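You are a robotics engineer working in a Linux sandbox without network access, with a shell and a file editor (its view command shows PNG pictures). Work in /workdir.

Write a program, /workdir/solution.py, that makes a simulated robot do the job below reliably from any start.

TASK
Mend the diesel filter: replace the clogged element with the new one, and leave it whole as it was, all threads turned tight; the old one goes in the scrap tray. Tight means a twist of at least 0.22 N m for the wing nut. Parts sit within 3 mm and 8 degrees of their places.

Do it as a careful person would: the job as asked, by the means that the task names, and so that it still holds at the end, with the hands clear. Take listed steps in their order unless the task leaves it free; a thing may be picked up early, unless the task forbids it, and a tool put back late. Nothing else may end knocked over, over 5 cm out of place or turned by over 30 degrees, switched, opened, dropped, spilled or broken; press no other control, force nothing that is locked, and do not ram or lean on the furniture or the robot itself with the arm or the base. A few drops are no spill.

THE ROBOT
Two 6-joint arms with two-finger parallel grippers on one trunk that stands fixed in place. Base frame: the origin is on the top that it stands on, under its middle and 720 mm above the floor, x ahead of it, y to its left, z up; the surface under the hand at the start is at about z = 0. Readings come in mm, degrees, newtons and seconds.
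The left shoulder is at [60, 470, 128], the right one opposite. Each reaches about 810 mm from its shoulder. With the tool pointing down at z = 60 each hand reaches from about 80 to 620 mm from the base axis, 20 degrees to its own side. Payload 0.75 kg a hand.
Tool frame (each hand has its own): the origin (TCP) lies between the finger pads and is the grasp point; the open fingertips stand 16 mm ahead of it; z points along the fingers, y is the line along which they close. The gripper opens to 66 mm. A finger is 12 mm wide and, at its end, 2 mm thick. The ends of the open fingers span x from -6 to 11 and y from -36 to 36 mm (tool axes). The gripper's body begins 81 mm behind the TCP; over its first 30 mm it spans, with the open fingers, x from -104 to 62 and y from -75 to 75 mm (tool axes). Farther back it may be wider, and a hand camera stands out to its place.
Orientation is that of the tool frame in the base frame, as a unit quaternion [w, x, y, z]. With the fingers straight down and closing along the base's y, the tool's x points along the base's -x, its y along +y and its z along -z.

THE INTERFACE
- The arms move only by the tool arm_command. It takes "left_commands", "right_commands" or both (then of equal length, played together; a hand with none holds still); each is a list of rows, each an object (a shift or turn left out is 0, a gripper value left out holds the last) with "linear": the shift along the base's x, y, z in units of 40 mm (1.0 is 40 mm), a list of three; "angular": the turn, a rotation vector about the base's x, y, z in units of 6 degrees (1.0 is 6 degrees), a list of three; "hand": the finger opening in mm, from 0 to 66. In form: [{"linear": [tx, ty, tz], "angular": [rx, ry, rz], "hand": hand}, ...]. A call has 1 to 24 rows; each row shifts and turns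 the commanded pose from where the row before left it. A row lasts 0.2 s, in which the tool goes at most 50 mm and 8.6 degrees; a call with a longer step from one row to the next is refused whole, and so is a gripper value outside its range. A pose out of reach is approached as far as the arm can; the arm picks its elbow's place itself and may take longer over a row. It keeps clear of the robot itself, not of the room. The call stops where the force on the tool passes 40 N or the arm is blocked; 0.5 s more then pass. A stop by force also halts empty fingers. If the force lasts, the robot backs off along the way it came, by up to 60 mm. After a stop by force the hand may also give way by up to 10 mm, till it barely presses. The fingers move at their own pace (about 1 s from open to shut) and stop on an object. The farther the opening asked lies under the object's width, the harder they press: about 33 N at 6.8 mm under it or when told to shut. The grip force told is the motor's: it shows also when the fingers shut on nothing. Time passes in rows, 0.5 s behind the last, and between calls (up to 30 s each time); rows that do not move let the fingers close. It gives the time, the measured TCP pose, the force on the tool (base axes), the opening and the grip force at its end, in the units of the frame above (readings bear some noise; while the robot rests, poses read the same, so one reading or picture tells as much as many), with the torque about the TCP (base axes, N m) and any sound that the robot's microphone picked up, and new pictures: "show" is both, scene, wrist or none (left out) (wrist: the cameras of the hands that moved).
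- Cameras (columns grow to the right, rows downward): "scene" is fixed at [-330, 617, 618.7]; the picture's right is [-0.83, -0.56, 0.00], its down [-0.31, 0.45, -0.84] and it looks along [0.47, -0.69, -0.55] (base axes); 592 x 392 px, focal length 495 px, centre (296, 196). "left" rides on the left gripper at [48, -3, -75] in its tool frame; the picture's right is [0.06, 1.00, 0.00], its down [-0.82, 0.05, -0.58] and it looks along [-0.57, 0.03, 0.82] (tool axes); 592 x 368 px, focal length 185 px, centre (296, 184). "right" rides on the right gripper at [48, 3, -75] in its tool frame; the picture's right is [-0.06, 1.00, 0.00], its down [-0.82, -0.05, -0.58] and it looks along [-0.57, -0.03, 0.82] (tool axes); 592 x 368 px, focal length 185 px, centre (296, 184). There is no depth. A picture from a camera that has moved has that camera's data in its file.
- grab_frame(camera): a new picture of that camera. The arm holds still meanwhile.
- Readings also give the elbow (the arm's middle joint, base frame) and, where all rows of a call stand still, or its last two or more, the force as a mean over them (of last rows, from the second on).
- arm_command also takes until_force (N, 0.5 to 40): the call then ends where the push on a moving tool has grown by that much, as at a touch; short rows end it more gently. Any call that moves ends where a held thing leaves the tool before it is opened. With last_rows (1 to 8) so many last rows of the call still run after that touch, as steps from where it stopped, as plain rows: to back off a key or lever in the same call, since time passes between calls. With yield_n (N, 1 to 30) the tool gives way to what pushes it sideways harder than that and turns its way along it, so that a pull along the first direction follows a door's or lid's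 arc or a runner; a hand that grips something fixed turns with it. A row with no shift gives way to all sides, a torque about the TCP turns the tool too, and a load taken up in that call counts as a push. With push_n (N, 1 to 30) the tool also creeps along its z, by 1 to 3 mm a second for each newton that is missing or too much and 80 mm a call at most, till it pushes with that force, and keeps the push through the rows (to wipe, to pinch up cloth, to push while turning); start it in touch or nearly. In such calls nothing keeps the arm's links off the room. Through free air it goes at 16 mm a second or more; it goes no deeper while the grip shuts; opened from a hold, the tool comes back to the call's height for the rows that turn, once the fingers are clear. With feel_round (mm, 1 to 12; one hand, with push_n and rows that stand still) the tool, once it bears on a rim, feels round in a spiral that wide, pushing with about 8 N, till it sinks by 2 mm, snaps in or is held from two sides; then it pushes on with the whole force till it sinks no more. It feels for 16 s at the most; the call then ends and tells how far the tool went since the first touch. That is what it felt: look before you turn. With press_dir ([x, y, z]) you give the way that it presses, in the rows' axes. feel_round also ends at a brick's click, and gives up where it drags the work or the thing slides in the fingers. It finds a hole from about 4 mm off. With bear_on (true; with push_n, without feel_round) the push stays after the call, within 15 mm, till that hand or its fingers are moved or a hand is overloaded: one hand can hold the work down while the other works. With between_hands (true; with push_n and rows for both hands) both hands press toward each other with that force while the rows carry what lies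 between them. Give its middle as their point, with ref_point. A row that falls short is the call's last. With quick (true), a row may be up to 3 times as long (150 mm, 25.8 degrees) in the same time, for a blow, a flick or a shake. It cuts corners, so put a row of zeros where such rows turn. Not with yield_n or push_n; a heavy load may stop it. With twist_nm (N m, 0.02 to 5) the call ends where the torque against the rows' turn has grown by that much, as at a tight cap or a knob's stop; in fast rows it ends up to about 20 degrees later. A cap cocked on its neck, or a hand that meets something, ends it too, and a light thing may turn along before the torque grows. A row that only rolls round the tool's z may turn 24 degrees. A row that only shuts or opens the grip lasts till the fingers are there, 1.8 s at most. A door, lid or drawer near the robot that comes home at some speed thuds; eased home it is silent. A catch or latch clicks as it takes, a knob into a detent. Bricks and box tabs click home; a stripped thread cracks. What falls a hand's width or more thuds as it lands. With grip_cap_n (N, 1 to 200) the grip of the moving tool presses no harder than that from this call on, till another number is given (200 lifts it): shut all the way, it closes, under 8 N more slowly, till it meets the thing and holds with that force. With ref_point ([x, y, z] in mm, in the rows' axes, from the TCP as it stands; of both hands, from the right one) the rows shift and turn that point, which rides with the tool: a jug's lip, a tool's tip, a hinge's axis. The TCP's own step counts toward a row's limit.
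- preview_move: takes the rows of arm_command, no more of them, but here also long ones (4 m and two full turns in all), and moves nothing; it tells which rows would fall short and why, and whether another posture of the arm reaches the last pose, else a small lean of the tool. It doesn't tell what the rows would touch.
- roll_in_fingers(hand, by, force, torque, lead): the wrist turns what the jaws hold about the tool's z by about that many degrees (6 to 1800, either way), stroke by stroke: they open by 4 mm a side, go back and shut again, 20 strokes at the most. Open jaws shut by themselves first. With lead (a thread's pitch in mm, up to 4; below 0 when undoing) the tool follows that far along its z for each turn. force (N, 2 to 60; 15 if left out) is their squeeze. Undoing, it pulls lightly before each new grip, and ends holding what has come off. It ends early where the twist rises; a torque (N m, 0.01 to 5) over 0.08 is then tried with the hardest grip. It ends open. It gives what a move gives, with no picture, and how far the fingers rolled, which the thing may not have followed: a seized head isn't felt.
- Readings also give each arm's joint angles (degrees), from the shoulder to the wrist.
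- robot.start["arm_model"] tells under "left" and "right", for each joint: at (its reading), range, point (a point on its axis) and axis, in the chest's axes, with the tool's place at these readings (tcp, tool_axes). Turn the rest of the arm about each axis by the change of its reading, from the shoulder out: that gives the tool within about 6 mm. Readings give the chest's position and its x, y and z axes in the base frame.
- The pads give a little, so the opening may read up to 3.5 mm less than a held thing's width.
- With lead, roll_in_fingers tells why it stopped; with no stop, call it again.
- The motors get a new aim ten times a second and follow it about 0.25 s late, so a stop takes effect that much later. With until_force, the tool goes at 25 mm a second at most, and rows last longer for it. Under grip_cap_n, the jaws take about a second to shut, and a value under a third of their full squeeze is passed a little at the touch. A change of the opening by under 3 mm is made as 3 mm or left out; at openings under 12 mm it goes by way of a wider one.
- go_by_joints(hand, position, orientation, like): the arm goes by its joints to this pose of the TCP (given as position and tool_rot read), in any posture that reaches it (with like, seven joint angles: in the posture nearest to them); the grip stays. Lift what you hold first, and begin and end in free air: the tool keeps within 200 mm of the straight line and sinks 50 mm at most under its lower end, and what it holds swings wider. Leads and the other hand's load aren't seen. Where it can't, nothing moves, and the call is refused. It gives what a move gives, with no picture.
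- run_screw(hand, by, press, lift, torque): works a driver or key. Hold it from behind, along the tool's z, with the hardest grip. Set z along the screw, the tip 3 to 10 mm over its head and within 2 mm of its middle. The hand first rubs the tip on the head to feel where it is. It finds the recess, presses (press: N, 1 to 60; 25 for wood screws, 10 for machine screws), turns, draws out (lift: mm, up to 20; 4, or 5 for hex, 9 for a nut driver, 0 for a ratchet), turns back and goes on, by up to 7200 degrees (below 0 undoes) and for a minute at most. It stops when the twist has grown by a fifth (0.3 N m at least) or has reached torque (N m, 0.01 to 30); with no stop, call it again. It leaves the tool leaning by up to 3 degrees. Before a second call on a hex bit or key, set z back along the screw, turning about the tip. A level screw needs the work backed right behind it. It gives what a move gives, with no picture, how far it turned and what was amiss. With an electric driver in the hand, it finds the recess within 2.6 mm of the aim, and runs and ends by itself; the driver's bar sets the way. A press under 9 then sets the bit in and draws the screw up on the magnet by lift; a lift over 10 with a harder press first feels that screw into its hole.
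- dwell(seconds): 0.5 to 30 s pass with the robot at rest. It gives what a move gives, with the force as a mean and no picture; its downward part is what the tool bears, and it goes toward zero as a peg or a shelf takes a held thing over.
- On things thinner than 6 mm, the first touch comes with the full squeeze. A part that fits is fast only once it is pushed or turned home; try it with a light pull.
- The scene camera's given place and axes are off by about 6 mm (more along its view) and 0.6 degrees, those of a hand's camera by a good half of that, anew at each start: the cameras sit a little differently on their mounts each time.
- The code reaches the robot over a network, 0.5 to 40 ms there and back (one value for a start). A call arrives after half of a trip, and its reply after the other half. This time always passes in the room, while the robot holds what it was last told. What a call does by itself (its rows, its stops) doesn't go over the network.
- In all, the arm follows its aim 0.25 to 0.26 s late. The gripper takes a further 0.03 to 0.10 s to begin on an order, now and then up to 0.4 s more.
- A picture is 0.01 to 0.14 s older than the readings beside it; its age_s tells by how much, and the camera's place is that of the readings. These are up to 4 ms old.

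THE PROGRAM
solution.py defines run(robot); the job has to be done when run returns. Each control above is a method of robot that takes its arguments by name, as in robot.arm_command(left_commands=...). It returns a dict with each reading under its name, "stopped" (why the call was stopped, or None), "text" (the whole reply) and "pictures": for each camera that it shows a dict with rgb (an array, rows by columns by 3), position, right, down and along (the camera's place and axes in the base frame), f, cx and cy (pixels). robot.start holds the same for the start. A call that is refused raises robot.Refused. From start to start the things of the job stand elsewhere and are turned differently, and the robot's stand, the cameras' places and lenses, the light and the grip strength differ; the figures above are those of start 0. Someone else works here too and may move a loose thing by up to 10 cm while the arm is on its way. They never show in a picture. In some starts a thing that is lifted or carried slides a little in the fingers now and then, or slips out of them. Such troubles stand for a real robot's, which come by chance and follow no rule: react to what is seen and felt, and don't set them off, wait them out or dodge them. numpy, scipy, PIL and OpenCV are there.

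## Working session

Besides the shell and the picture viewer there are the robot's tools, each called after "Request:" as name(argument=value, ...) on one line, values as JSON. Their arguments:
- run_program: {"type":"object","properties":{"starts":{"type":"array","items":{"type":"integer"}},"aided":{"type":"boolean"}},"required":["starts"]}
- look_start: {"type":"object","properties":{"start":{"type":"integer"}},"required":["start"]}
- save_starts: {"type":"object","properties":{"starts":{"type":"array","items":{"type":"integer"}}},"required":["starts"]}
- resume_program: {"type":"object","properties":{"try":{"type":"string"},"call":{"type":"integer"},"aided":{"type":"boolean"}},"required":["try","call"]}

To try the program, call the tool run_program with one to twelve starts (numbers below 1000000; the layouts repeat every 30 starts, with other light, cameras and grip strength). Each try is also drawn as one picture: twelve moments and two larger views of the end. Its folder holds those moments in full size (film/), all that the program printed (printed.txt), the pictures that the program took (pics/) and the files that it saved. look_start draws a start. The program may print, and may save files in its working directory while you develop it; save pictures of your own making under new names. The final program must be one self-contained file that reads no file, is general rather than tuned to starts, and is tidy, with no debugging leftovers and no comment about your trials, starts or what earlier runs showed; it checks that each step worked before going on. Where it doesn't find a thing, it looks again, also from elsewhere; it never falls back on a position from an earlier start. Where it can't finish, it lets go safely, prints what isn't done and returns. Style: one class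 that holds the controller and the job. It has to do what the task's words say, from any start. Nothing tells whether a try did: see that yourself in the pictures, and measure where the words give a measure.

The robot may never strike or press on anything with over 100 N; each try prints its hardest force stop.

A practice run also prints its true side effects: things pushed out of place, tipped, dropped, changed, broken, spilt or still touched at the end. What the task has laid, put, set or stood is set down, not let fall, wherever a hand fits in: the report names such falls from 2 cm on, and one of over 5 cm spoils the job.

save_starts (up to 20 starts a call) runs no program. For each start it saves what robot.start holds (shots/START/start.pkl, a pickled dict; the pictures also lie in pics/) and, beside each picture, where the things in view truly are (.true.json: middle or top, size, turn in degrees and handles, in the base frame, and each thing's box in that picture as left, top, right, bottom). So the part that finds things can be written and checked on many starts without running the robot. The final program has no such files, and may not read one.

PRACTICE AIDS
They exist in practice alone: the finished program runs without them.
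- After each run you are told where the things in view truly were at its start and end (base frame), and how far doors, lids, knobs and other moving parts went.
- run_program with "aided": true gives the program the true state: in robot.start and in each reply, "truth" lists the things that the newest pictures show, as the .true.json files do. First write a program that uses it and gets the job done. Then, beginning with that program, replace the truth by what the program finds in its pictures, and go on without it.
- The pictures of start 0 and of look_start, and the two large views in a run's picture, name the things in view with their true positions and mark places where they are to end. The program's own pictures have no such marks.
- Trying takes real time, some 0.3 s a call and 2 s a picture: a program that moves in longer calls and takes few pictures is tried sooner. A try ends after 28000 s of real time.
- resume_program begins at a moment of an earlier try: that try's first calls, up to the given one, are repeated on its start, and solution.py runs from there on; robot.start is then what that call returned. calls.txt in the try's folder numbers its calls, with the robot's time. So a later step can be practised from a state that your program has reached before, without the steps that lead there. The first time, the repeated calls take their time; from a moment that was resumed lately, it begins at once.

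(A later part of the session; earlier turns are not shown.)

```bash
cd /workdir; cat src/30_calib.py src/40_fit.py
```

```text
    # ------------------------------------------------------------------ pictures and calibration

    def make_view(self, hand, reply):
        picture = reply['pictures'][hand]
        view = Record(hand=hand, rgb=np.asarray(picture['rgb'], np.uint8), f=float(picture['f']),
                      centre=np.array([picture['cx'], picture['cy']], float) - 0.5,
                      read_position=np.array(picture['position'], float),
                      read_rot=nearest_rotation(np.array([picture[k] for k in ('right', 'down', 'along')]).T),
                      joints=self.read_joints(hand, reply), read_tool=self.read_pose(hand, reply),
                      width=float(reply[hand + '_gripper_width']), features=None, tints={})
        self.place_view(view)
        return view

    def place_view(self, view):
        """Give a view its true camera and tool poses by the present calibration."""
        errors = self.arms[view.hand].errors
        position, rot = self.to_true(view.hand, view.joints, view.read_position, view.read_rot)
        view.position, view.rot = position + rot @ errors[6:9], rot @ from_vector(errors[9:])
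        view.tcp, view.tool_rot = self.to_true(view.hand, view.joints, *view.read_tool)

    @staticmethod
    def project(view, points):
        local = (np.asarray(points, float) - view.position) @ view.rot
        return view.f * local[..., :2] / np.maximum(local[..., 2:], 1e-3) + view.centre

    @staticmethod
    def rays(view, pixels):
        flat = (np.asarray(pixels, float) - view.centre) / view.f
        return np.concatenate([flat, np.ones(flat.shape[:-1] + (1,))], -1) @ view.rot.T

    def on_level(self, view, pixels, z):
        rays = self.rays(view, pixels)
        return view.position + rays * ((z - view.position[2]) / rays[..., 2:])

    @staticmethod
    def plan_to_picture(view, corner, scale, z):
        """Homography from a plan (columns along x, rows along y, at height z) to the picture."""
        lens = np.array([[view.f, 0, view.centre[0]], [0, view.f, view.centre[1]], [0, 0, 1]])
        origin = np.array([corner[0], corner[1], z]) - view.position
        return lens @ view.rot.T @ np.column_stack([[scale, 0, 0], [0, scale, 0], origin])

    def plan(self, view, image, corner, scale, size, z):
        """An image of the view redrawn as seen from straight above, at height z."""
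        return cv2.warpPerspective(image, self.plan_to_picture(view, corner, scale, z), tuple(size),
                                   flags=cv2.INTER_LINEAR | cv2.WARP_INVERSE_MAP)

    def clear_of_fingers(self, view):
        """Mask of the picture that the hand's own fingers do not cover."""
        height, width = view.rgb.shape[:2]
        mask = np.full((height, width), 255, np.uint8)
        mask[:2], mask[:, :2], mask[:, -2:] = 0, 0, 0
        for side in (-1, 1):
            finger = np.array([(11, 0, 18), (-6, 0, 18), (-22, 0, -50), (-10, 90, -62), (20, 90, -50), (22, 28, -35)], float)
            finger[:, 1] = side * (finger[:, 1] + view.width / 2 - 1)
            cv2.fillPoly(mask, [np.int32(self.project(view, view.tcp + finger @ view.tool_rot.T))], 0)
        mask[height - 50:] = 0
        return mask

    def table_features(self, view):
        """Marks of the table's pattern: their pixels and their descriptors, taken from a plan view."""
        scale, size = 1.25, (520, 520)
        corner = self.on_level(view, view.centre - [0, 80], 0)[:2] - scale * np.array(size) / 2
        grey = cv2.cvtColor(view.rgb, cv2.COLOR_RGB2GRAY)
        to_picture = self.plan_to_picture(view, corner, scale, 0)
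        flat = cv2.warpPerspective(grey, to_picture, size, flags=cv2.INTER_CUBIC | cv2.WARP_INVERSE_MAP)
        mask = cv2.erode(self.plan(view, self.clear_of_fingers(view), corner, scale, size, 0), np.ones((7, 7)))
        marks, descriptors = cv2.SIFT_create(1500, contrastThreshold=0.008).detectAndCompute(flat, mask)
        if len(marks) < 20:
            return None
        spots = np.array([mark.pt for mark in marks])
        return Record(xy=spots * scale + corner, pixels=cv2.perspectiveTransform(spots[None], to_picture)[0],
                      descriptors=descriptors)

    def match_views(self, a, b):
        """Pixel pairs of table marks that both views show."""
        first, second = a.features, b.features
        found = cv2.BFMatcher().knnMatch(first.descriptors, second.descriptors, k=2)
        pairs = np.array([(m.queryIdx, m.trainIdx) for m, other in found if m.distance < 0.75 * other.distance])
        if len(pairs) >= 15:
            pairs = pairs[np.linalg.norm(first.xy[pairs[:, 0]] - second.xy[pairs[:, 1]], axis=1) < 110]
        if len(pairs) < 15:
            return None
        _, good = cv2.findHomography(first.xy[pairs[:, 0]], second.xy[pairs[:, 1]], cv2.RANSAC, 1.5)
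        pairs = pairs[good[:, 0] > 0]
        return (a, b, first.pixels[pairs[:, 0]], second.pixels[pairs[:, 1]]) if len(pairs) >= 15 else None

    def add_to_survey(self, view):
        view.features = self.table_features(view)
        if view.features is not None:
            self.matches += [m for m in (self.match_views(other, view) for other in self.survey) if m]
            self.survey.append(view)

    def view_jacobian(self, view):
        """How the camera's position and axes (mm, radians) follow its arm's twelve errors."""
        tcp, _, jacobian = self.forward(view.hand, view.joints + self.arms[view.hand].errors[:6])
        out = np.zeros((6, 12))
        out[3:, :6] = np.radians(jacobian[3:])
        out[:3, :6] = jacobian[:3] + np.cross(out[3:, :6].T, view.position - tcp).T
        out[:3, 6:9], out[3:, 9:] = view.rot, np.radians(view.rot)
        return out

    def transfer(self, a, b, pixels_a, pixels_b):
        """Miss in view b of table points seen in view a, and its Jacobian by both camera poses."""
        ground = self.on_level(a, pixels_a, 0)
        from_a, from_b = ground - a.position, ground - b.position
        local = from_b @ b.rot
        lens = np.zeros((len(local), 2, 3))
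        lens[:, 0, 0] = lens[:, 1, 1] = b.f / local[:, 2]
        lens[:, :, 2] = -b.f * local[:, :2] / local[:, 2:] ** 2
        lens = lens @ b.rot.T
        slide = lens @ (np.eye(3) - (from_a / from_a[:, 2:])[:, :, None] * UP)
        jacobian = np.concatenate([slide, -slide @ skew(from_a), -lens, lens @ skew(from_b)], 2)
        return self.project(b, ground) - pixels_b, jacobian

    def calibrate(self):
        """Fit both arms' joint offsets and camera mounts so that all views agree on a flat table."""
        hands = list(self.arms)
        index = {id(view): i for i, view in enumerate(self.survey)}
        count = len(self.survey)
        spread = np.r_[np.tile([0.7, 0.7, 0.7, 3, 3, 3, 3, 3, 4, 0.4, 0.4, 0.4], 2),
                       np.tile([0.15] * 3 + [0.0004] * 3, count)]
        state = np.r_[self.arms[hands[0]].errors, self.arms[hands[1]].errors, np.zeros(6 * count)]
        for round_ in range(24):
            chain = np.zeros((6 * count, len(state)))
            chain[:, 24:] = np.eye(6 * count)
            for i, view in enumerate(self.survey):
                self.place_view(view)
                own = state[24 + 6 * i:30 + 6 * i]
                view.position, view.rot = view.position + own[:3], from_vector(np.degrees(own[3:])) @ view.rot
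                first = 12 * hands.index(view.hand)
                chain[6 * i:6 * i + 6, first:first + 12] = self.view_jacobian(view)
            normal, slope, misses = np.zeros((6 * count, 6 * count)), np.zeros(6 * count), []
            for a, b, pixels_a, pixels_b in self.matches:
                miss, jacobian = self.transfer(a, b, pixels_a, pixels_b)
                size = np.linalg.norm(miss, axis=1)
                weight = 1 / (1 + (size / max(0.4, 30 * 0.7 ** round_)) ** 2) / 0.5
                rows = (jacobian * weight[:, None, None]).reshape(-1, 12)
                slots = np.r_[6 * index[id(a)] + np.arange(6), 6 * index[id(b)] + np.arange(6)]
                normal[np.ix_(slots, slots)] += rows.T @ rows
                slope[slots] += rows.T @ (miss * weight[:, None]).ravel()
                misses.append(size)
            state -= np.linalg.solve(chain.T @ normal @ chain + np.diag(spread ** -2),
                                     chain.T @ slope + state * spread ** -2)
            for i, hand in enumerate(hands):
                self.arms[hand].errors = state[12 * i:12 * i + 12].copy()
        for view in self.survey:
            self.place_view(view)
        return float(np.median(np.concatenate(misses)))

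    # ------------------------------------------------------------------ fitting outlines

    def ring(self, view, centre, radius, axis=UP, span=(0, 180), count=36):
        """Points of a circle and points just outside them; span counts from the side facing the camera."""
        near = view.position - centre
        near = near - axis * (near @ axis)
        near = near / np.linalg.norm(near)
        angles = np.radians(np.linspace(span[0], span[1], count + 1)[1::2])
        angles = np.r_[angles, -angles][:, None]
        outward = np.cos(angles) * near + np.sin(angles) * np.cross(axis, near)
        return centre + radius * outward, np.cross(axis, outward), outward

    def flanks(self, view, centre, radius, low, high, axis=UP, count=12):
        """Points of the two side outlines of a cylinder, from low to high along its axis."""
        near = view.position - centre
        near = near - axis * (near @ axis)
        angle = np.arccos(min(0.99, radius / np.linalg.norm(near))) * np.repeat([1, -1], count)[:, None]
        near = near / np.linalg.norm(near)
        outward = np.cos(angle) * near + np.sin(angle) * np.cross(axis, near)
        points = centre + radius * outward + np.tile(np.linspace(low, high, count), 2)[:, None] * axis
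        return points, np.tile(axis, (2 * count, 1)), outward

    @staticmethod
    def sample(image, pixels):
        pixels = np.asarray(pixels, np.float32)
        return cv2.remap(image, pixels[..., 0], pixels[..., 1], cv2.INTER_LINEAR, borderMode=cv2.BORDER_REPLICATE)

    def find_edges(self, view, image, contour, reach, mask):
        """For each contour point the nearest strong edge across it: pixel, normal, strength, and if it is in view.

        A one-channel image has to fall from inside to outside; in a colour image any change counts.
        """
        points, along, outward = contour
        pixels = self.project(view, points)
        normals = (self.project(view, points + 0.1 * along) - pixels)[:, ::-1] * [1, -1]
        normals /= np.linalg.norm(normals, axis=1, keepdims=True) + 1e-12
        normals *= np.sign(np.sum(normals * (self.project(view, points + 0.1 * outward) - pixels), 1))[:, None]
        offsets = np.arange(-reach - 1, reach + 1.01, 0.25)
        lines = pixels[:, None] + offsets[:, None] * normals[:, None]
        sideways = normals[:, None, ::-1] * [0.7, -0.7]
        values = sum(self.sample(image, lines + k * sideways) for k in (-1, 0, 1)) / 3
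        fall = values[:, :-6] - values[:, 6:]
        fall = np.maximum(fall, 0) if fall.ndim == 2 else np.linalg.norm(fall, axis=2)
        offsets = offsets[3:-3]
        best = np.clip(np.argmax(fall * np.exp(-0.5 * (offsets / reach) ** 2), 1), 1, len(offsets) - 2)
        rows = np.arange(len(best))
        for _ in range(3):
            best = np.clip(best + np.sign(fall[rows, best + 1] - fall[rows, best - 1]).astype(int)
                           * (np.maximum(fall[rows, best + 1], fall[rows, best - 1]) > fall[rows, best]),
                           1, len(offsets) - 2)
        before, peak, after = fall[rows, best - 1], fall[rows, best], fall[rows, best + 1]
        shift = offsets[best] + 0.25 * np.clip(0.5 * (after - before) / (2 * peak - before - after + 1e-9), -1, 1)
        height, width = image.shape[:2]
        seen = (pixels > 2).all(1) & (pixels < [width - 3, height - 3]).all(1) & (self.sample(mask, pixels[None])[0] > 200)
        return pixels + shift[:, None] * normals, normals, peak * seen * (peak >= np.maximum(before, after)), seen

    def fit_outline(self, views, outline, guess, spread, reaches=(4, 3, 2)):
        """Fit the numbers of a model to edges in the views.

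        outline(view, numbers) lists (image, contour) pairs. Gives the numbers and the share of the
        visible contour that lies on an edge.
        """
        guess, spread = np.array(guess, float), np.array(spread, float)
        numbers, share = guess.copy(), 0.0
        for reach in reaches:
            edges = [self.find_edges(view, image, contour, reach, self.clear_of_fingers(view))
                     for view in views for image, contour in outline(view, numbers)]
            targets, normals, strength, seen = (np.concatenate(part) for part in zip(*edges))
            if np.count_nonzero(strength) < 8:
                return guess, 0.0
            weight = np.minimum(1, strength / np.percentile(strength[strength > 0], 60))

            def misses(trial):
                pixels = [self.project(view, contour[0]) for view in views for _, contour in outline(view, trial)]
                return np.sum((np.concatenate(pixels) - targets) * normals, 1)

            slopes = np.column_stack([(misses(numbers + 0.01 * step) - misses(numbers)) / 0.01
                                      for step in np.diag(spread)])
            miss, step = misses(numbers), np.zeros(len(guess))
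            for scale in np.geomspace(reach, max(0.5, reach / 5), 8):
                trust = (weight / (1 + ((miss + slopes @ step) / scale) ** 2) / 0.5) ** 2
                step = -np.linalg.solve(slopes.T * trust @ slopes + np.eye(len(guess)),
                                        slopes.T * trust @ miss + (numbers - guess) / spread)
            numbers = numbers + step * spread
            hits = (np.abs(miss + slopes @ step) < 1) & (strength > FAINT)
            share = hits.sum() / max(seen.sum(), 0.6 * len(seen) / len(views))
        return numbers, share

    def stack(self, views, image_of, corner, scale, size, z):
        """Mean of the views' images, each redrawn from above at height z, and how many show each spot."""
        total, count = 0, 0
        for view in views:
            seen = self.plan(view, self.clear_of_fingers(view), corner, scale, size, z) > 250
            flat = self.plan(view, image_of(view), corner, scale, size, z)
            total = total + flat * (seen if flat.ndim == 2 else seen[..., None])
            count = count + seen
        return total / np.maximum(count if np.ndim(total) == 2 else count[..., None], 1), count

    def edge_field(self, views, corner, scale, size, z):
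        """The direction of the edges that the views agree on at height z, as doubled angles in a plan."""
        total, count = 0, 0
        for view in views:
            seen = cv2.erode(self.plan(view, self.clear_of_fingers(view), corner, scale, size, z), np.ones((3, 3))) > 250
            flat = cv2.GaussianBlur(self.plan(view, np.sqrt(self.colour(view)), corner, scale, size, z), (0, 0), 0.7)
            slope = cv2.Sobel(flat, -1, 1, 0) + 1j * cv2.Sobel(flat, -1, 0, 1)
            total = total + seen * (slope ** 2).sum(2) / ((np.abs(slope) ** 2).sum(2) + 0.07 * scale ** 2)
            count = count + seen
        return total / (np.maximum(count, 1) + 0.5 * (len(views) > 3))

    def fine_edges(self, view):
        """The direction of a picture's sharp edges, as cosine and sine of the doubled angle, and where it is clear."""
        if 'edges' not in view.tints:
            image, seen = np.sqrt(self.colour(view)), np.pad(self.clear_of_fingers(view)[1:-1, 1:-1] > 0, 1)
            image -= cv2.GaussianBlur(image, (0, 0), 1.5)
            across, down = cv2.Sobel(image, -1, 1, 0), cv2.Sobel(image, -1, 0, 1)
            cosine, sine, energy = (cv2.GaussianBlur(term.mean(2), (0, 0), 1)
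                                    for term in (across ** 2 - down ** 2, 2 * across * down, across ** 2 + down ** 2))
            view.tints['edges'] = np.dstack([cosine / (energy + 0.015), sine / (energy + 0.015), seen]) * seen[..., None]
        return view.tints['edges']

    def match_outline(self, view, contours, shifts):
        """For each shift of some contours, how well the view's edges follow them, and the share of them in view."""
        points, along = (np.concatenate([contour[k] for contour in contours]) for k in (0, 1))
        doubled = 2 * np.angle((self.project(view, points + 0.1 * along) - self.project(view, points)) @ [1, 1j])
        edges = self.sample(self.fine_edges(view), self.project(view, points + shifts[:, None]))
        return -(edges[..., 0] @ np.cos(doubled) + edges[..., 1] @ np.sin(doubled)) / len(points), edges[..., 2].mean(1)

    @staticmethod
    def match_shape(field, points, normals):
        """For each spot of an edge field, how well the edges around it follow a shape (in cells, radians)."""
        half = int(np.abs(points).max()) + 2
        kernel = np.zeros((2 * half + 1, 2 * half + 1), np.complex64)
        columns, rows = np.round(points).astype(int).T + half
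        np.add.at(kernel, (rows, columns), np.exp(2j * normals) / len(points))
        return sum(cv2.filter2D(take(field).astype(np.float32), -1, take(kernel).copy()) for take in (np.real, np.imag))

    def match_circle(self, field, radius):
        angles = np.linspace(0, 2 * np.pi, 180, endpoint=False)
        return self.match_shape(field, radius * np.column_stack([np.cos(angles), np.sin(angles)]), angles)

    @staticmethod
    def disc_mean(image, radius):
        half = int(np.ceil(radius))
        disc = np.float32(np.hypot(*np.mgrid[-half:half + 1, -half:half + 1]) <= radius)
        return cv2.filter2D(np.float32(image), -1, disc / disc.sum())

    @staticmethod
    def peak(score, corner, scale):
        return corner + scale * np.array(np.unravel_index(score.argmax(), score.shape)[::-1]), float(score.max())

    # ------------------------------------------------------------------ colours

    def colour(self, view):
        """The view's picture with the camera's colour cast taken out and the table at about 1."""
        if 'colour' not in view.tints:
            view.tints['colour'] = view.rgb.astype(np.float32) / self.white[view.hand].astype(np.float32)
        return view.tints['colour']

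    def tint(self, view, name):
        """How much of a tint each pixel has; it is linear in the colours, so its edges lie true."""
        if name not in view.tints:
            view.tints[name] = self.colour(view) @ np.float32(TINTS[name])
        return view.tints[name]

    def purity(self, view, name):
        """From 0 to 1, how surely each pixel has a tint, whatever its brightness."""
        if ('pure', name) not in view.tints:
            red, green, blue = np.moveaxis(self.colour(view) + 0.06, 2, 0)
            if name == 'brass':
                pure = np.clip(2.35 - 3 * blue / np.minimum(red, green), 0, 1) * np.clip(3.7 - 2.2 * red / green, 0, 1)
            elif name == 'green':
                pure = np.clip(np.minimum(green - red, 2 * (green - blue)) * 18 / (red + green + blue + 0.2) - 0.5, 0, 1)
            else:
                pure = np.clip(self.tint(view, name) / (self.tint(view, 'light') + 0.12) - 0.25, 0, 1)
            view.tints['pure', name] = pure
        return view.tints['pure', name]

    def set_white(self, hand):
        """The table's colour in a hand's pictures."""
        pixels = np.concatenate([self.sample(view.rgb, view.features.pixels[None])[0]
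                                 for view in self.survey if view.hand == hand]).astype(float)
        level = np.median(pixels.mean(1))
        bright = pixels[(pixels.mean(1) > 0.7 * level) & (pixels.max(1) < 250)]
        self.white[hand] = level * np.median(bright / bright.mean(1, keepdims=True), 0)
```

```bash
cd /workdir; cat src/50_find.py; 
```

```text
    # ------------------------------------------------------------------ finding the things

    def outline(self, part, view, foot, axis=UP):
        """The edges that a part shows with its foot at a point, each with the image that has them."""
        def ring(z, radius, span, count=16):
            return self.ring(view, foot + z * axis, radius, axis, span, count)

        colour = self.colour(view)
        if part.name == 'washer':
            copper = self.tint(view, 'copper')
            return [(copper, ring(3, 11.9, (80, 180))), (copper, ring(0, 11.9, (0, 80))),
                    (-copper, ring(3, 4.8, (0, 80), 8))]
        if part.name == 'wing nut':
            return [(colour, ring(10, 7.9, (115, 180), 10)), (colour, ring(0, 7.9, (0, 60), 10)),
                    (colour, ring(10, 7.9, (0, 60), 6)), (colour, ring(10, 4.7, (0, 180), 16))]
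        if part.name == 'cover':
            green = self.tint(view, 'green')
            return [(green, ring(0, 28.9, (0, 55), 20)), (green, self.flanks(view, foot, 28.9, 8, 70, axis)),
                    (green, ring(84, 26.2, (130, 180), 8)), (colour, ring(84, 26, (0, 75))),
                    (colour, ring(94, 9, (0, 70), 8)), (colour, ring(94, 4.5, (0, 180), 10))]
        if part.name == 'spring':
            return [(colour, ring(18.5, 8.1, (90, 180))), (colour, ring(0.5, 8.1, (0, 70), 10)),
                    (colour, self.flanks(view, foot, 8.2, 2, 17, axis, 8))]
        return [(colour, ring(60, 22.4, (70, 180), 24)), (colour, ring(60, 5.3, (0, 180))),
                (colour, ring(0, 22.4, (0, 50)))]

    def side_outline(self, part, view, foot, axis, roll):
        """The edges that a part shows when it lies with its foot at a point, and points of its body."""
        def end(z, radius, facing, count=12):
            whole = facing * axis @ (view.position - foot - z * axis) > 0
            return self.ring(view, foot + z * axis, radius, axis, (0, 180 if whole else 80), count)

        body = foot + np.linspace(0.1, 0.95, 6)[:, None] * part.height * axis
        if part.name == 'spring':
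            return ([self.ring(view, foot + z * axis, 7, axis, (0, 60), 6) for z in np.linspace(1, 18, 7)]
                    + [self.flanks(view, foot, radius, 1, 18, axis, 6) for radius in (9, 12)]), body
        if part.name == 'wing nut':
            across = from_vector(roll * axis) @ np.cross(UP, axis)
            wings = [foot + WING @ [side * across, axis] for side in (-1, 1)]
            contours = [(wing[:-1] + share * np.diff(wing, axis=0), np.diff(wing, axis=0))
                        for wing in wings for share in (0.2, 0.5, 0.8)]
            body = [body[1], body[2]] + [(wing[k] + wing[-1 - k]) / 2 for wing in wings for k in (0, 1, 2)]
            return contours + [end(0, 7.9, -1, 6), end(10, 7.9, 1, 6)], np.array(body)
        if part.name == 'washer':
            return [end(0, 11.9, -1), end(3, 11.9, 1)], self.ring(view, body[3], 10, axis, (0, 90), 6)[0]
        if part.name == 'cover':
            return [end(0, 28.9, -1), self.flanks(view, foot, 28.9, 4, 74, axis), end(84, 26, 1), end(94, 9, 1, 6),
                    self.flanks(view, foot, 9, 87, 92, axis, 3)], body
        return [end(0, 22.4, -1, 16), end(60, 22.4, 1, 16), self.flanks(view, foot, 21.5, 5, 55, axis)], body

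    def likeness(self, part, views, corner, scale, size, ground):
        """Plan of how much each spot looks like the part standing upright on a level."""
        circles = {
            'washer': [(3, 11.9, 0.4), (3, 4.8, 0.25)],
            'wing nut': [(10, 7.9, 0.3), (10, 4.7, 0.35)],
            'cover': [(84, 26, 0.3), (94, 9, 0.15), (94, 4.5, 0.1)],
            'spring': [(19, 8.0, 0.5), (19, 6.2, 0.5)],
        }.get(part.name, [(60, 22.3, 0.7), (60, 5.3, 0.3)])
        fields = {z: self.edge_field(views, corner, scale, size, ground + z) for z in {z for z, _, _ in circles}}
        score = sum(share * self.match_circle(fields[z], r / scale) for z, r, share in circles)
        if part.tint:
            top, radius, _ = circles[0]
            tinted = self.stack(views, lambda view: self.purity(view, part.tint), corner, scale, size, ground + top)[0]
            score += (1 - sum(share for _, _, share in circles)) * self.disc_mean(tinted, radius / scale)
        return score

    def spot_part(self, part, views, around, reach):
        """The likeliest place of an upright part near a point, and its likeness."""
        scale = 0.7 if part.height < 50 else 1.4
        half = int((reach + part.radius + 5) / scale)
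        corner, size = around[:2] - scale * half, (2 * half + 1, 2 * half + 1)
        score = self.likeness(part, views, corner, scale, size, around[2])
        spots = corner + scale * np.dstack(np.meshgrid(np.arange(size[0]), np.arange(size[1])))
        score[np.linalg.norm(spots - around[:2], axis=2) > reach] = 0
        spot, likeness = self.peak(score, corner, scale)
        return np.r_[spot, around[2]], likeness

    def spot_lying(self, part, views, around, reach):
        """The likeliest pose of a part that lies near a point, with its middle at that height."""
        step, spacing = (1.2, 6) if reach < 20 else (2.6, 15)
        ticks = np.arange(-(reach // step), reach // step + 1) * step
        shifts, found = np.array([(x, y, 0) for x in ticks for y in ticks]), []
        for heading in range(0, 360 if part.name in ('wing nut', 'cover') else 180, spacing):
            axis = turn('z', heading)[:, 0]
            for roll in (-17, 0, 17) if part.name == 'wing nut' and reach < 20 else (0,):
                foot, total, count = around - part.height / 2 * axis, 0, 0
                for view in views:
                    contours, body = self.side_outline(part, view, foot, axis, roll)
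                    score, seen = self.match_outline(view, contours, shifts)
                    if part.tint:
                        tinted = self.sample(self.purity(view, part.tint), self.project(view, body + shifts[:, None]))
                        score = 0.65 * score + 0.35 * seen * tinted.mean(1)
                    total, count = total + score, count + seen
                score = total / np.maximum(count, 0.5 * count + min(1, len(views) / 2))
                found.append(Record(odds=score.max() / part.lies, foot=foot + shifts[score.argmax()], axis=axis))
        return max(found, key=lambda pose: pose.odds)

    def spot_pose(self, part, views, around, reach, levels):
        """The likeliest pose of a part that stands or lies near a point; from odds of 1 on, the views show it so."""
        found = []
        for level in levels:
            foot, likeness = self.spot_part(part, views, np.r_[around[:2], level], 1.2 * reach)
            found.append(Record(odds=likeness / part.stands, foot=foot, axis=UP, middle=foot[:2], level=level))
            pose = self.spot_lying(part, views, np.r_[around[:2], level + part.girth], reach)
            found.append(Record(middle=(pose.foot + part.height / 2 * pose.axis)[:2], level=level, **vars(pose)))
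        return max(found, key=lambda pose: pose.odds)

    def spot_slide(self, view, part):
        """The swing and the shift, in the tool's frame, by which a held part has most likely slid."""
        shifts, found = np.array([(x, 0, z) for x in np.arange(-12, 12.1, 0.8) for z in range(-4, 25)]), []
        for angle in range(-44, 45, 2):
            rot = view.tool_rot @ turn('y', angle)
            outline = self.outline(part, view, view.tcp + rot @ part.held_foot, rot @ part.held_axis)
            score = self.match_outline(view, [contour for _, contour in outline], shifts @ view.tool_rot.T)[0]
            score -= 0.002 * abs(angle) + 0.004 * np.linalg.norm(shifts, axis=1)
            found.append((score.max(), angle, shifts[score.argmax()]))
        return max(found, key=lambda slide: slide[0])[1:]

    def fit_part(self, part, views, foot, rise=0.01):
        """The foot of an upright part, from a guess within a millimetre or two across and the given rise."""
        return self.fit_outline(views, lambda view, foot: self.outline(part, view, foot), foot, [2, 2, rise], (3, 2, 2))[0]

    def fit_held(self, view, part):
        """Foot and axis, in the tool's frame, of the part in the fingers, and the share of its edges seen."""
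        def held(numbers):
            swing = turn('y', numbers[3])
            return numbers[:3] + swing @ part.held_foot, swing @ part.held_axis

        def outline(_, numbers):
            foot, axis = held(numbers)
            return self.outline(part, view, view.tcp + view.tool_rot @ foot, view.tool_rot @ axis)

        numbers, share = self.fit_outline([view], outline, np.zeros(4), [1.5, 0.3, 0.7, 1.5], (5, 3, 2))
        return (*held(numbers), share)

    def fit_stud(self, views, guess):
        """The stud's place, from the inner edge of the cup's rim, and the share of that edge seen."""
        def rim(view, xy):
            return [(-self.tint(view, 'light'), self.ring(view, np.r_[xy, 46], 30.1, span=(0, 85), count=40))]

        return self.fit_outline(views, rim, guess, [3, 3], (3, 2, 2))

    def spot_filter(self, views, around, reach):
        """The stud's likeliest place near a point, by the green cover or else by the cup's rim, and its likeness."""
        scale, half = 2.0, int(reach / 2 + 20)
        corner, size = around - scale * half, (2 * half + 1, 2 * half + 1)
        if self.parts['cover'].mounted:
            green = [self.stack(views, lambda view: self.purity(view, 'green'), corner, scale, size, z)[0] for z in (60, 90, 120)]
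            score = self.disc_mean(np.mean(green, 0), 13)
        else:
            field = self.edge_field(views, corner, scale, size, 46)
            score = self.match_circle(field, 30.1 / scale) + self.match_circle(field, 34 / scale)
        spot, likeness = self.peak(score, corner, scale)
        stud, share = max((self.fit_stud(views, spot + 3 * offset) for offset in SPIRAL), key=lambda fit: fit[1])
        return (stud if share > 0.3 else spot), likeness

    def spot_tray(self, views, corner, size):
        """Middle and yaw of the scrap tray, from its rim and its floor, and its likeness."""
        scale = 2.5
        levels = [(self.edge_field(views, corner, scale, [int(side / scale) for side in size], z), half)
                  for z, half in ((35, (72.5, 57.5)), (3, (70.5, 55.5)))]
        along, one = np.linspace(-0.85, 0.85, 60), np.ones(60)
        points = np.concatenate([np.column_stack(side) for side in ((along, one), (along, -one), (one, along), (-one, along))])
        normals = np.repeat([np.pi / 2, np.pi / 2, 0, 0], 60)
        found = []
        for yaw in range(0, 180, 3):
            score = sum(self.match_shape(field, points * half @ turn('z', yaw)[:2, :2].T / scale, normals + np.radians(yaw))
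                        for field, half in levels)
            found.append((*self.peak(score / 2, corner, scale), yaw))
        middle, likeness, yaw = max(found, key=lambda entry: entry[1])
        return Record(middle=middle, yaw=yaw), likeness

    def wing_direction(self, views, foot):
        """Heading of the wings of the nut that stands upright with its foot at a point, and how clearly."""
        headings = np.radians(np.arange(180.0))
        along = np.stack([np.cos(headings), np.sin(headings), 0 * headings], 1)
        spots = np.array([(side * r, z) for side in (-1, 1) for r, z in ((13, 13), (16, 16), (19, 18), (20, 20))])
        points = foot + along[:, None] * spots[:, :1] + UP * spots[:, 1:]
        brass = np.mean([self.sample(self.purity(view, 'brass'), self.project(view, points)) for view in views], 0)
        score = np.sqrt(brass[:, :4].mean(1) * brass[:, 4:].mean(1))
        swing = np.sum(np.maximum(0, score - 0.7 * score.max() - 0.3 * score.min()) * np.exp(2j * headings))
        return np.degrees(np.angle(swing)) / 2, score.max() - score.min()
```

```bash
cd /workdir; cat src/55_plan.py; 
```

```text
    # ------------------------------------------------------------------ room for the hands and the parts

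    def agreement(self, corner, scale, size, z):
        """Plan of how well views from different places agree that the surface lies at height z."""
        patterns, scores = [], []
        for view in self.survey:
            seen = cv2.erode(self.plan(view, self.clear_of_fingers(view), corner, scale, size, z), np.ones((7, 7))) > 250
            flat = np.log(self.plan(view, cv2.GaussianBlur(self.tint(view, 'light'), (0, 0), 0.7), corner, scale, size, z) + 0.08)
            pattern = cv2.GaussianBlur(flat, (0, 0), 0.8) - cv2.GaussianBlur(flat, (0, 0), 2.5)
            pattern /= np.sqrt(cv2.GaussianBlur(pattern ** 2, (0, 0), 2.5) + 2e-5)
            energy = cv2.GaussianBlur(pattern ** 2, (0, 0), 5)
            scores += [cv2.GaussianBlur(pattern * seen * other, (0, 0), 5) / np.sqrt(energy * other_energy + 1e-4)
                       for position, other, other_energy in patterns if np.linalg.norm(position - view.position) > 60]
            patterns.append((view.position, pattern * seen, energy))
        return np.sort(scores, 0)[-2:].mean(0)

    def tray_depth(self, spots):
        """How far inside the scrap tray's rim some spots lie."""
        return ([75, 60] - np.abs((spots - self.tray.middle) @ turn('z', self.tray.yaw)[:2, :2])).min(-1)

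    def map_ground(self):
        """Map how far each spot is from anything but bare table, and how tall unknown things may be.

        They are taken to rise away from the known ground; ahead of the robot they may also have upright sides.
        """
        corner, scale, size = np.array([-160.0, -420.0]), 2.0, (360, 420)
        table, raised = (self.agreement(corner, scale, size, z) for z in (0, 9))
        spots = corner + scale * np.dstack(np.meshgrid(np.arange(size[0]), np.arange(size[1])))
        in_tray = self.tray_depth(spots) > -5
        wood = self.stack(self.survey, lambda view: self.purity(view, 'wood'), corner, scale, size, 9)[0]
        board = self.disc_mean(self.disc_mean(wood > 0.5, 10) > 0.8, 12) > 0.01
        bare = (self.disc_mean((table > 0.55) & (table > raised), 7) > 0.5) & ~in_tray & ~board
        low = bare | in_tray | board | (raised > 0.6)
        for middle, radius, _ in self.obstacles() + self.bulk():
            low |= np.linalg.norm(spots - middle, axis=2) < radius + 25
        unknown = cv2.dilate(np.uint8((self.disc_mean(low, 12) < 0.5) & (spots[..., 0] > 290)), np.ones((25, 19)))
        ahead = unknown * cv2.dilate(scale * np.cumsum(unknown, axis=1, dtype=np.float32), np.ones((31, 1)))
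        depth = np.maximum(ahead, scale * cv2.distanceTransform(np.uint8(~low), cv2.DIST_L2, 5))
        self.ground = Record(corner=corner, scale=scale, spots=spots, tall=np.minimum(280, 2 * depth),
                             room=scale * cv2.distanceTransform(np.pad(np.uint8(bare), 1), cv2.DIST_L2, 5)[1:-1, 1:-1])

    def on_ground(self, layer, spots):
        """What a layer of the ground map holds at some spots."""
        return self.sample(layer, (np.reshape(spots, (1, -1, 2)) - self.ground.corner) / self.ground.scale)[0]

    def obstacles(self, but=None):
        """Upright cylinders, as middle, radius and top, round the feet of the mast and the arms, and the things."""
        things = [(np.zeros(2), 50, 90), (self.stud, 5, STUD_TOP), (self.stud, 35, 48)]
        things += [(arm.points[1, :2], radius, top) for arm in self.arms.values() for radius, top in ((105, 70), (65, 200))]
        return things + [(self.stud if part.mounted else part.foot[:2], part.radius, part.foot[2] + part.height)
                         for part in self.parts.values() if part is not but]

    def bulk(self):
        """Cylinders round the filter and its plate into which only the fingers may go."""
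        return [(self.stud, 32, 160), (self.stud, 80, 40)]

    def taken(self, spot, part):
        """Whether a spot of the table belongs to something other than this part."""
        return (self.on_ground(self.ground.tall, spot)[0] > 40
                or any(np.linalg.norm(spot - middle) < radius + 3 for middle, radius, _ in self.obstacles(part)))

    @staticmethod
    def hull(opening):
        """Points round the fingers, and points round the camera, the body and the wrist, in the tool's frame."""
        fingers = [(x * (8 + 0.2 * back), y * (opening / 2 + 3 + 0.4 * back), 16 - back)
                   for back in (0, 25, 50, 75) for x in (-1, 1) for y in (-1, 1)]
        camera = [(x, y, -62) for x in (25, 48, 70) for y in (-25, 0, 25)]
        body = [(x, y, -81) for x in (-104, -62, -20, 20, 62) for y in (-75, -38, 0, 38, 75) if abs(x) < 30 or abs(y) < 50]
        wrist = [(x, y, z) for x in (-45, 45) for y in (-35, 0, 35) for z in (-140, -190)]
        return np.array(fingers), np.array(camera + body + wrist + [(-150, y, -110) for y in (-35, 0, 35)])

    def rooms(self, position, rot, part=None):
        """The room, up to 40 mm, that a hand at a pose has from each thing but the part it is after."""
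        rooms = []
        for points, grace, more in zip(self.hull(part.opening if part else 66), (15, -5), ([], self.bulk())):
            points = position + points @ rot.T
            (x, y, z), spots = points.T, points[:, :2]
            tall, free = self.on_ground(self.ground.tall, spots), self.on_ground(self.ground.room, spots)
            gaps = [(free + grace, 40), (np.abs(self.tray_depth(spots)) - 2, 35)]
            gaps += [(np.linalg.norm(spots - middle, axis=1) - radius, top) for middle, radius, top in self.obstacles(part) + more]
            rooms += [np.where(tall > 15, (z - tall) / 2, 40).min(), np.hypot(x - np.clip(x, -MAST_LEAN * z, 0), y).min() - 24]
            rooms += [np.maximum(gap, 2 * (z - top)).min() for gap, top in gaps]
        return np.minimum(40, rooms)

    def clearance(self, position, rot, part=None):
        return self.rooms(position, rot, part).min()

    def eased(self, hand, position, rot):
        """A pose without its lean, if that is steep and the arm reaches there without it."""
        yaw, swing = self.yaw_and_swing(hand, position, rot)
        steep = np.linalg.norm(swing) > 20 and self.stretch(hand, position, DOWN) < WRIST_REACH
        return position, pointing_down(yaw) if steep else rot

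    def route(self, hand, goal):
        """Poses on the way to a pose: straight, or through the free room in front of the shoulder if that is safer."""
        here, load = self.pose(hand), self.arms[hand].load
        start, end = self.eased(hand, *here), self.eased(hand, *goal)
        ways = [self.line(hand, start, end)]
        for rot in (start[1], end[1]):
            via = np.array([170, SIDE[hand] * 220, end[0][2]]), rot
            ways.append(self.line(hand, start, via) + self.line(hand, via, end))
        way = max(ways, key=lambda way: min([25] + [self.clearance(*pose, load) for pose in way]) + 4 * (way is ways[0]))
        before = [] if start[1] is here[1] else self.line(hand, here, start)
        return before + way + ([] if end[1] is goal[1] else self.line(hand, end, goal))

    def homeward(self, hand, position):
        """Level direction from a place to the free room in front of a hand's shoulder."""
        way = np.array([200, SIDE[hand] * 250]) - position[:2]
        return way / max(15, np.linalg.norm(way))

    @staticmethod
    def carry_height(part):
        """Height of the TCP at which a held part clears the stud, also after sliding in the fingers."""
        return max(TRAVEL, STUD_TOP + 24 + part.grip)

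    @staticmethod
    def grip_position(part, foot, axis, rot):
        """Where the TCP has to be for the pads to take a part, and whether the fingertips then meet its ground."""
        held, ground = foot + part.hold * axis, foot[2] - part.girth * np.hypot(*axis[:2])
        least = 16 + (6 * abs(rot[2, 0]) + ground - held[2]) / -rot[2, 2]
        return held - max(least, part.grip - part.hold) * rot[:, 2], least > part.grip - part.hold - 2.5

    def awkwardness(self, hand, part, position, rot):
        """The cost of a hand's coming to a pose: for want of room, for strain, and for earlier tries of it."""
        over = np.r_[position[:2], self.carry_height(part)]
        offset = abs(self.yaw_and_swing(hand, position, rot)[0] - self.heading(hand, position))
        strain = max(self.strain(hand, over, rot), self.strain(hand, position, rot), offset - 160)
        way = self.line(hand, (np.r_[self.stud, over[2]], pointing_down(self.heading(hand, self.stud))), (over, rot), 1000)
        rooms = np.min([self.rooms(*pose, part) for pose in [(position, rot), ((position + over) / 2, rot)] + way[::-4]], 0)
        tries = sum(np.linalg.norm(position - place) < 12 and np.linalg.norm(to_vector(rot @ axes.T)) < 20
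                    for place, axes in self.tried)
        return 4 * np.linalg.norm(40 - rooms) + 10 * max(0, 5 - rooms.min()) + 0.15 * offset + 20 * strain + 100 * tries

    def best_yaw(self, hand, part, foot, lean, only=None):
        """The yaw, of all or of those given, at which a hand best has an upright part at a place, and its cost."""
        yaws = only or self.heading(hand, foot) + np.arange(-150, 151, 15)
        rots = [pointing_down(yaw, lean) for yaw in yaws]
        costs = [self.awkwardness(hand, part, self.grip_position(part, foot, UP, rot)[0], rot) for rot in rots]
        return yaws[np.argmin(costs)], min(costs)

    def parking_spot(self, hand, part, lean):
        """A spot of bare table, with room all round, where a hand can stand a part: cost, foot and yaw."""
        spots, room = self.ground.spots[::6, ::6].reshape(-1, 2), self.ground.room[::6, ::6].ravel()
        for middle, radius, top in self.obstacles(part) + self.bulk():
            wide = 45 if max(top, part.height) > 50 and top < 100 else 15
            room = np.minimum(room, np.linalg.norm(spots - middle, axis=1) - radius - wide)
        if part.height > 50:
            room = np.minimum(room, np.linalg.norm(spots - self.tray.middle, axis=1) - 75)
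        reach = np.linalg.norm(spots - self.arms[hand].points[1, :2], axis=1)
        costs = (0.4 * np.linalg.norm(spots - self.stud, axis=1) + 3 * np.maximum(0, 55 - room) + 12 * np.maximum(0, 36 - room)
                 + 3 * np.maximum(0, 230 - reach) + np.maximum(0, reach - 400) + np.maximum(0, 60 - spots[:, 0]))
        costs[(room < 22) | (reach < 180) | (reach > 490)] = np.inf
        best = np.inf, None, None
        for _ in range(20):
            if costs.min() < best[0]:
                foot = np.r_[spots[costs.argmin()], 0]
                yaw, cost = self.best_yaw(hand, part, foot, lean)
                best = min(best, (costs.min() + cost, foot, yaw), key=lambda entry: entry[0])
                costs[np.linalg.norm(spots - foot[:2], axis=1) < 20] = np.inf
        return best

    def plan_grip(self, hand, part):
        """The tool's axes with which a hand takes a part that stands loose so as to get it over the stud, and the cost."""
        wings = [part.yaw, part.yaw + 180] if part.name == 'wing nut' else None
        lean = 0 if wings else max(self.lean_for(hand, np.r_[xy, self.carry_height(part)]) for xy in (self.stud, part.foot[:2]))
        yaw, cost = self.best_yaw(hand, part, part.foot, lean, wings)
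        return pointing_down(yaw, lean), cost

    def plan_rescue(self, part):
        """The best grip on a part that lies or stands awkwardly: cost, hand, tool axes, and the part's foot and axis.

        A lying part is taken aslant where there is room, so that leaning the hand the other way stands it up.
        """
        poses, plans = [(part.foot, part.axis)], []
        if part.axis[2] > 0.5:
            yaws = part.yaw + np.arange(0, 360, 180 if part.name == 'wing nut' else 20)
        else:
            yaws = np.degrees(np.arctan2(part.axis[1], part.axis[0])) + np.array([0, 180])
            if part.name not in ('wing nut', 'cover'):
                poses.append((part.foot + part.height * part.axis, -part.axis))
        for hand, yaw, lean, (foot, axis) in product(SIDE, yaws, LEANS, poses):
            rot = pointing_down(yaw, lean)
            tilt = excess_lean(upright_lean(axis @ rot))
            cost = self.awkwardness(hand, part, self.grip_position(part, foot, axis, rot)[0], rot)
            cost += (3 * tilt + 4 * abs(lean) * axis[2] if tilt < RIGHTS_ITSELF else 200 + abs(lean))
            plans.append((cost + 40 * (hand != self.nearer_hand(self.stud)), hand, rot, foot, axis))
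        return min(plans, key=lambda plan: plan[0])
```

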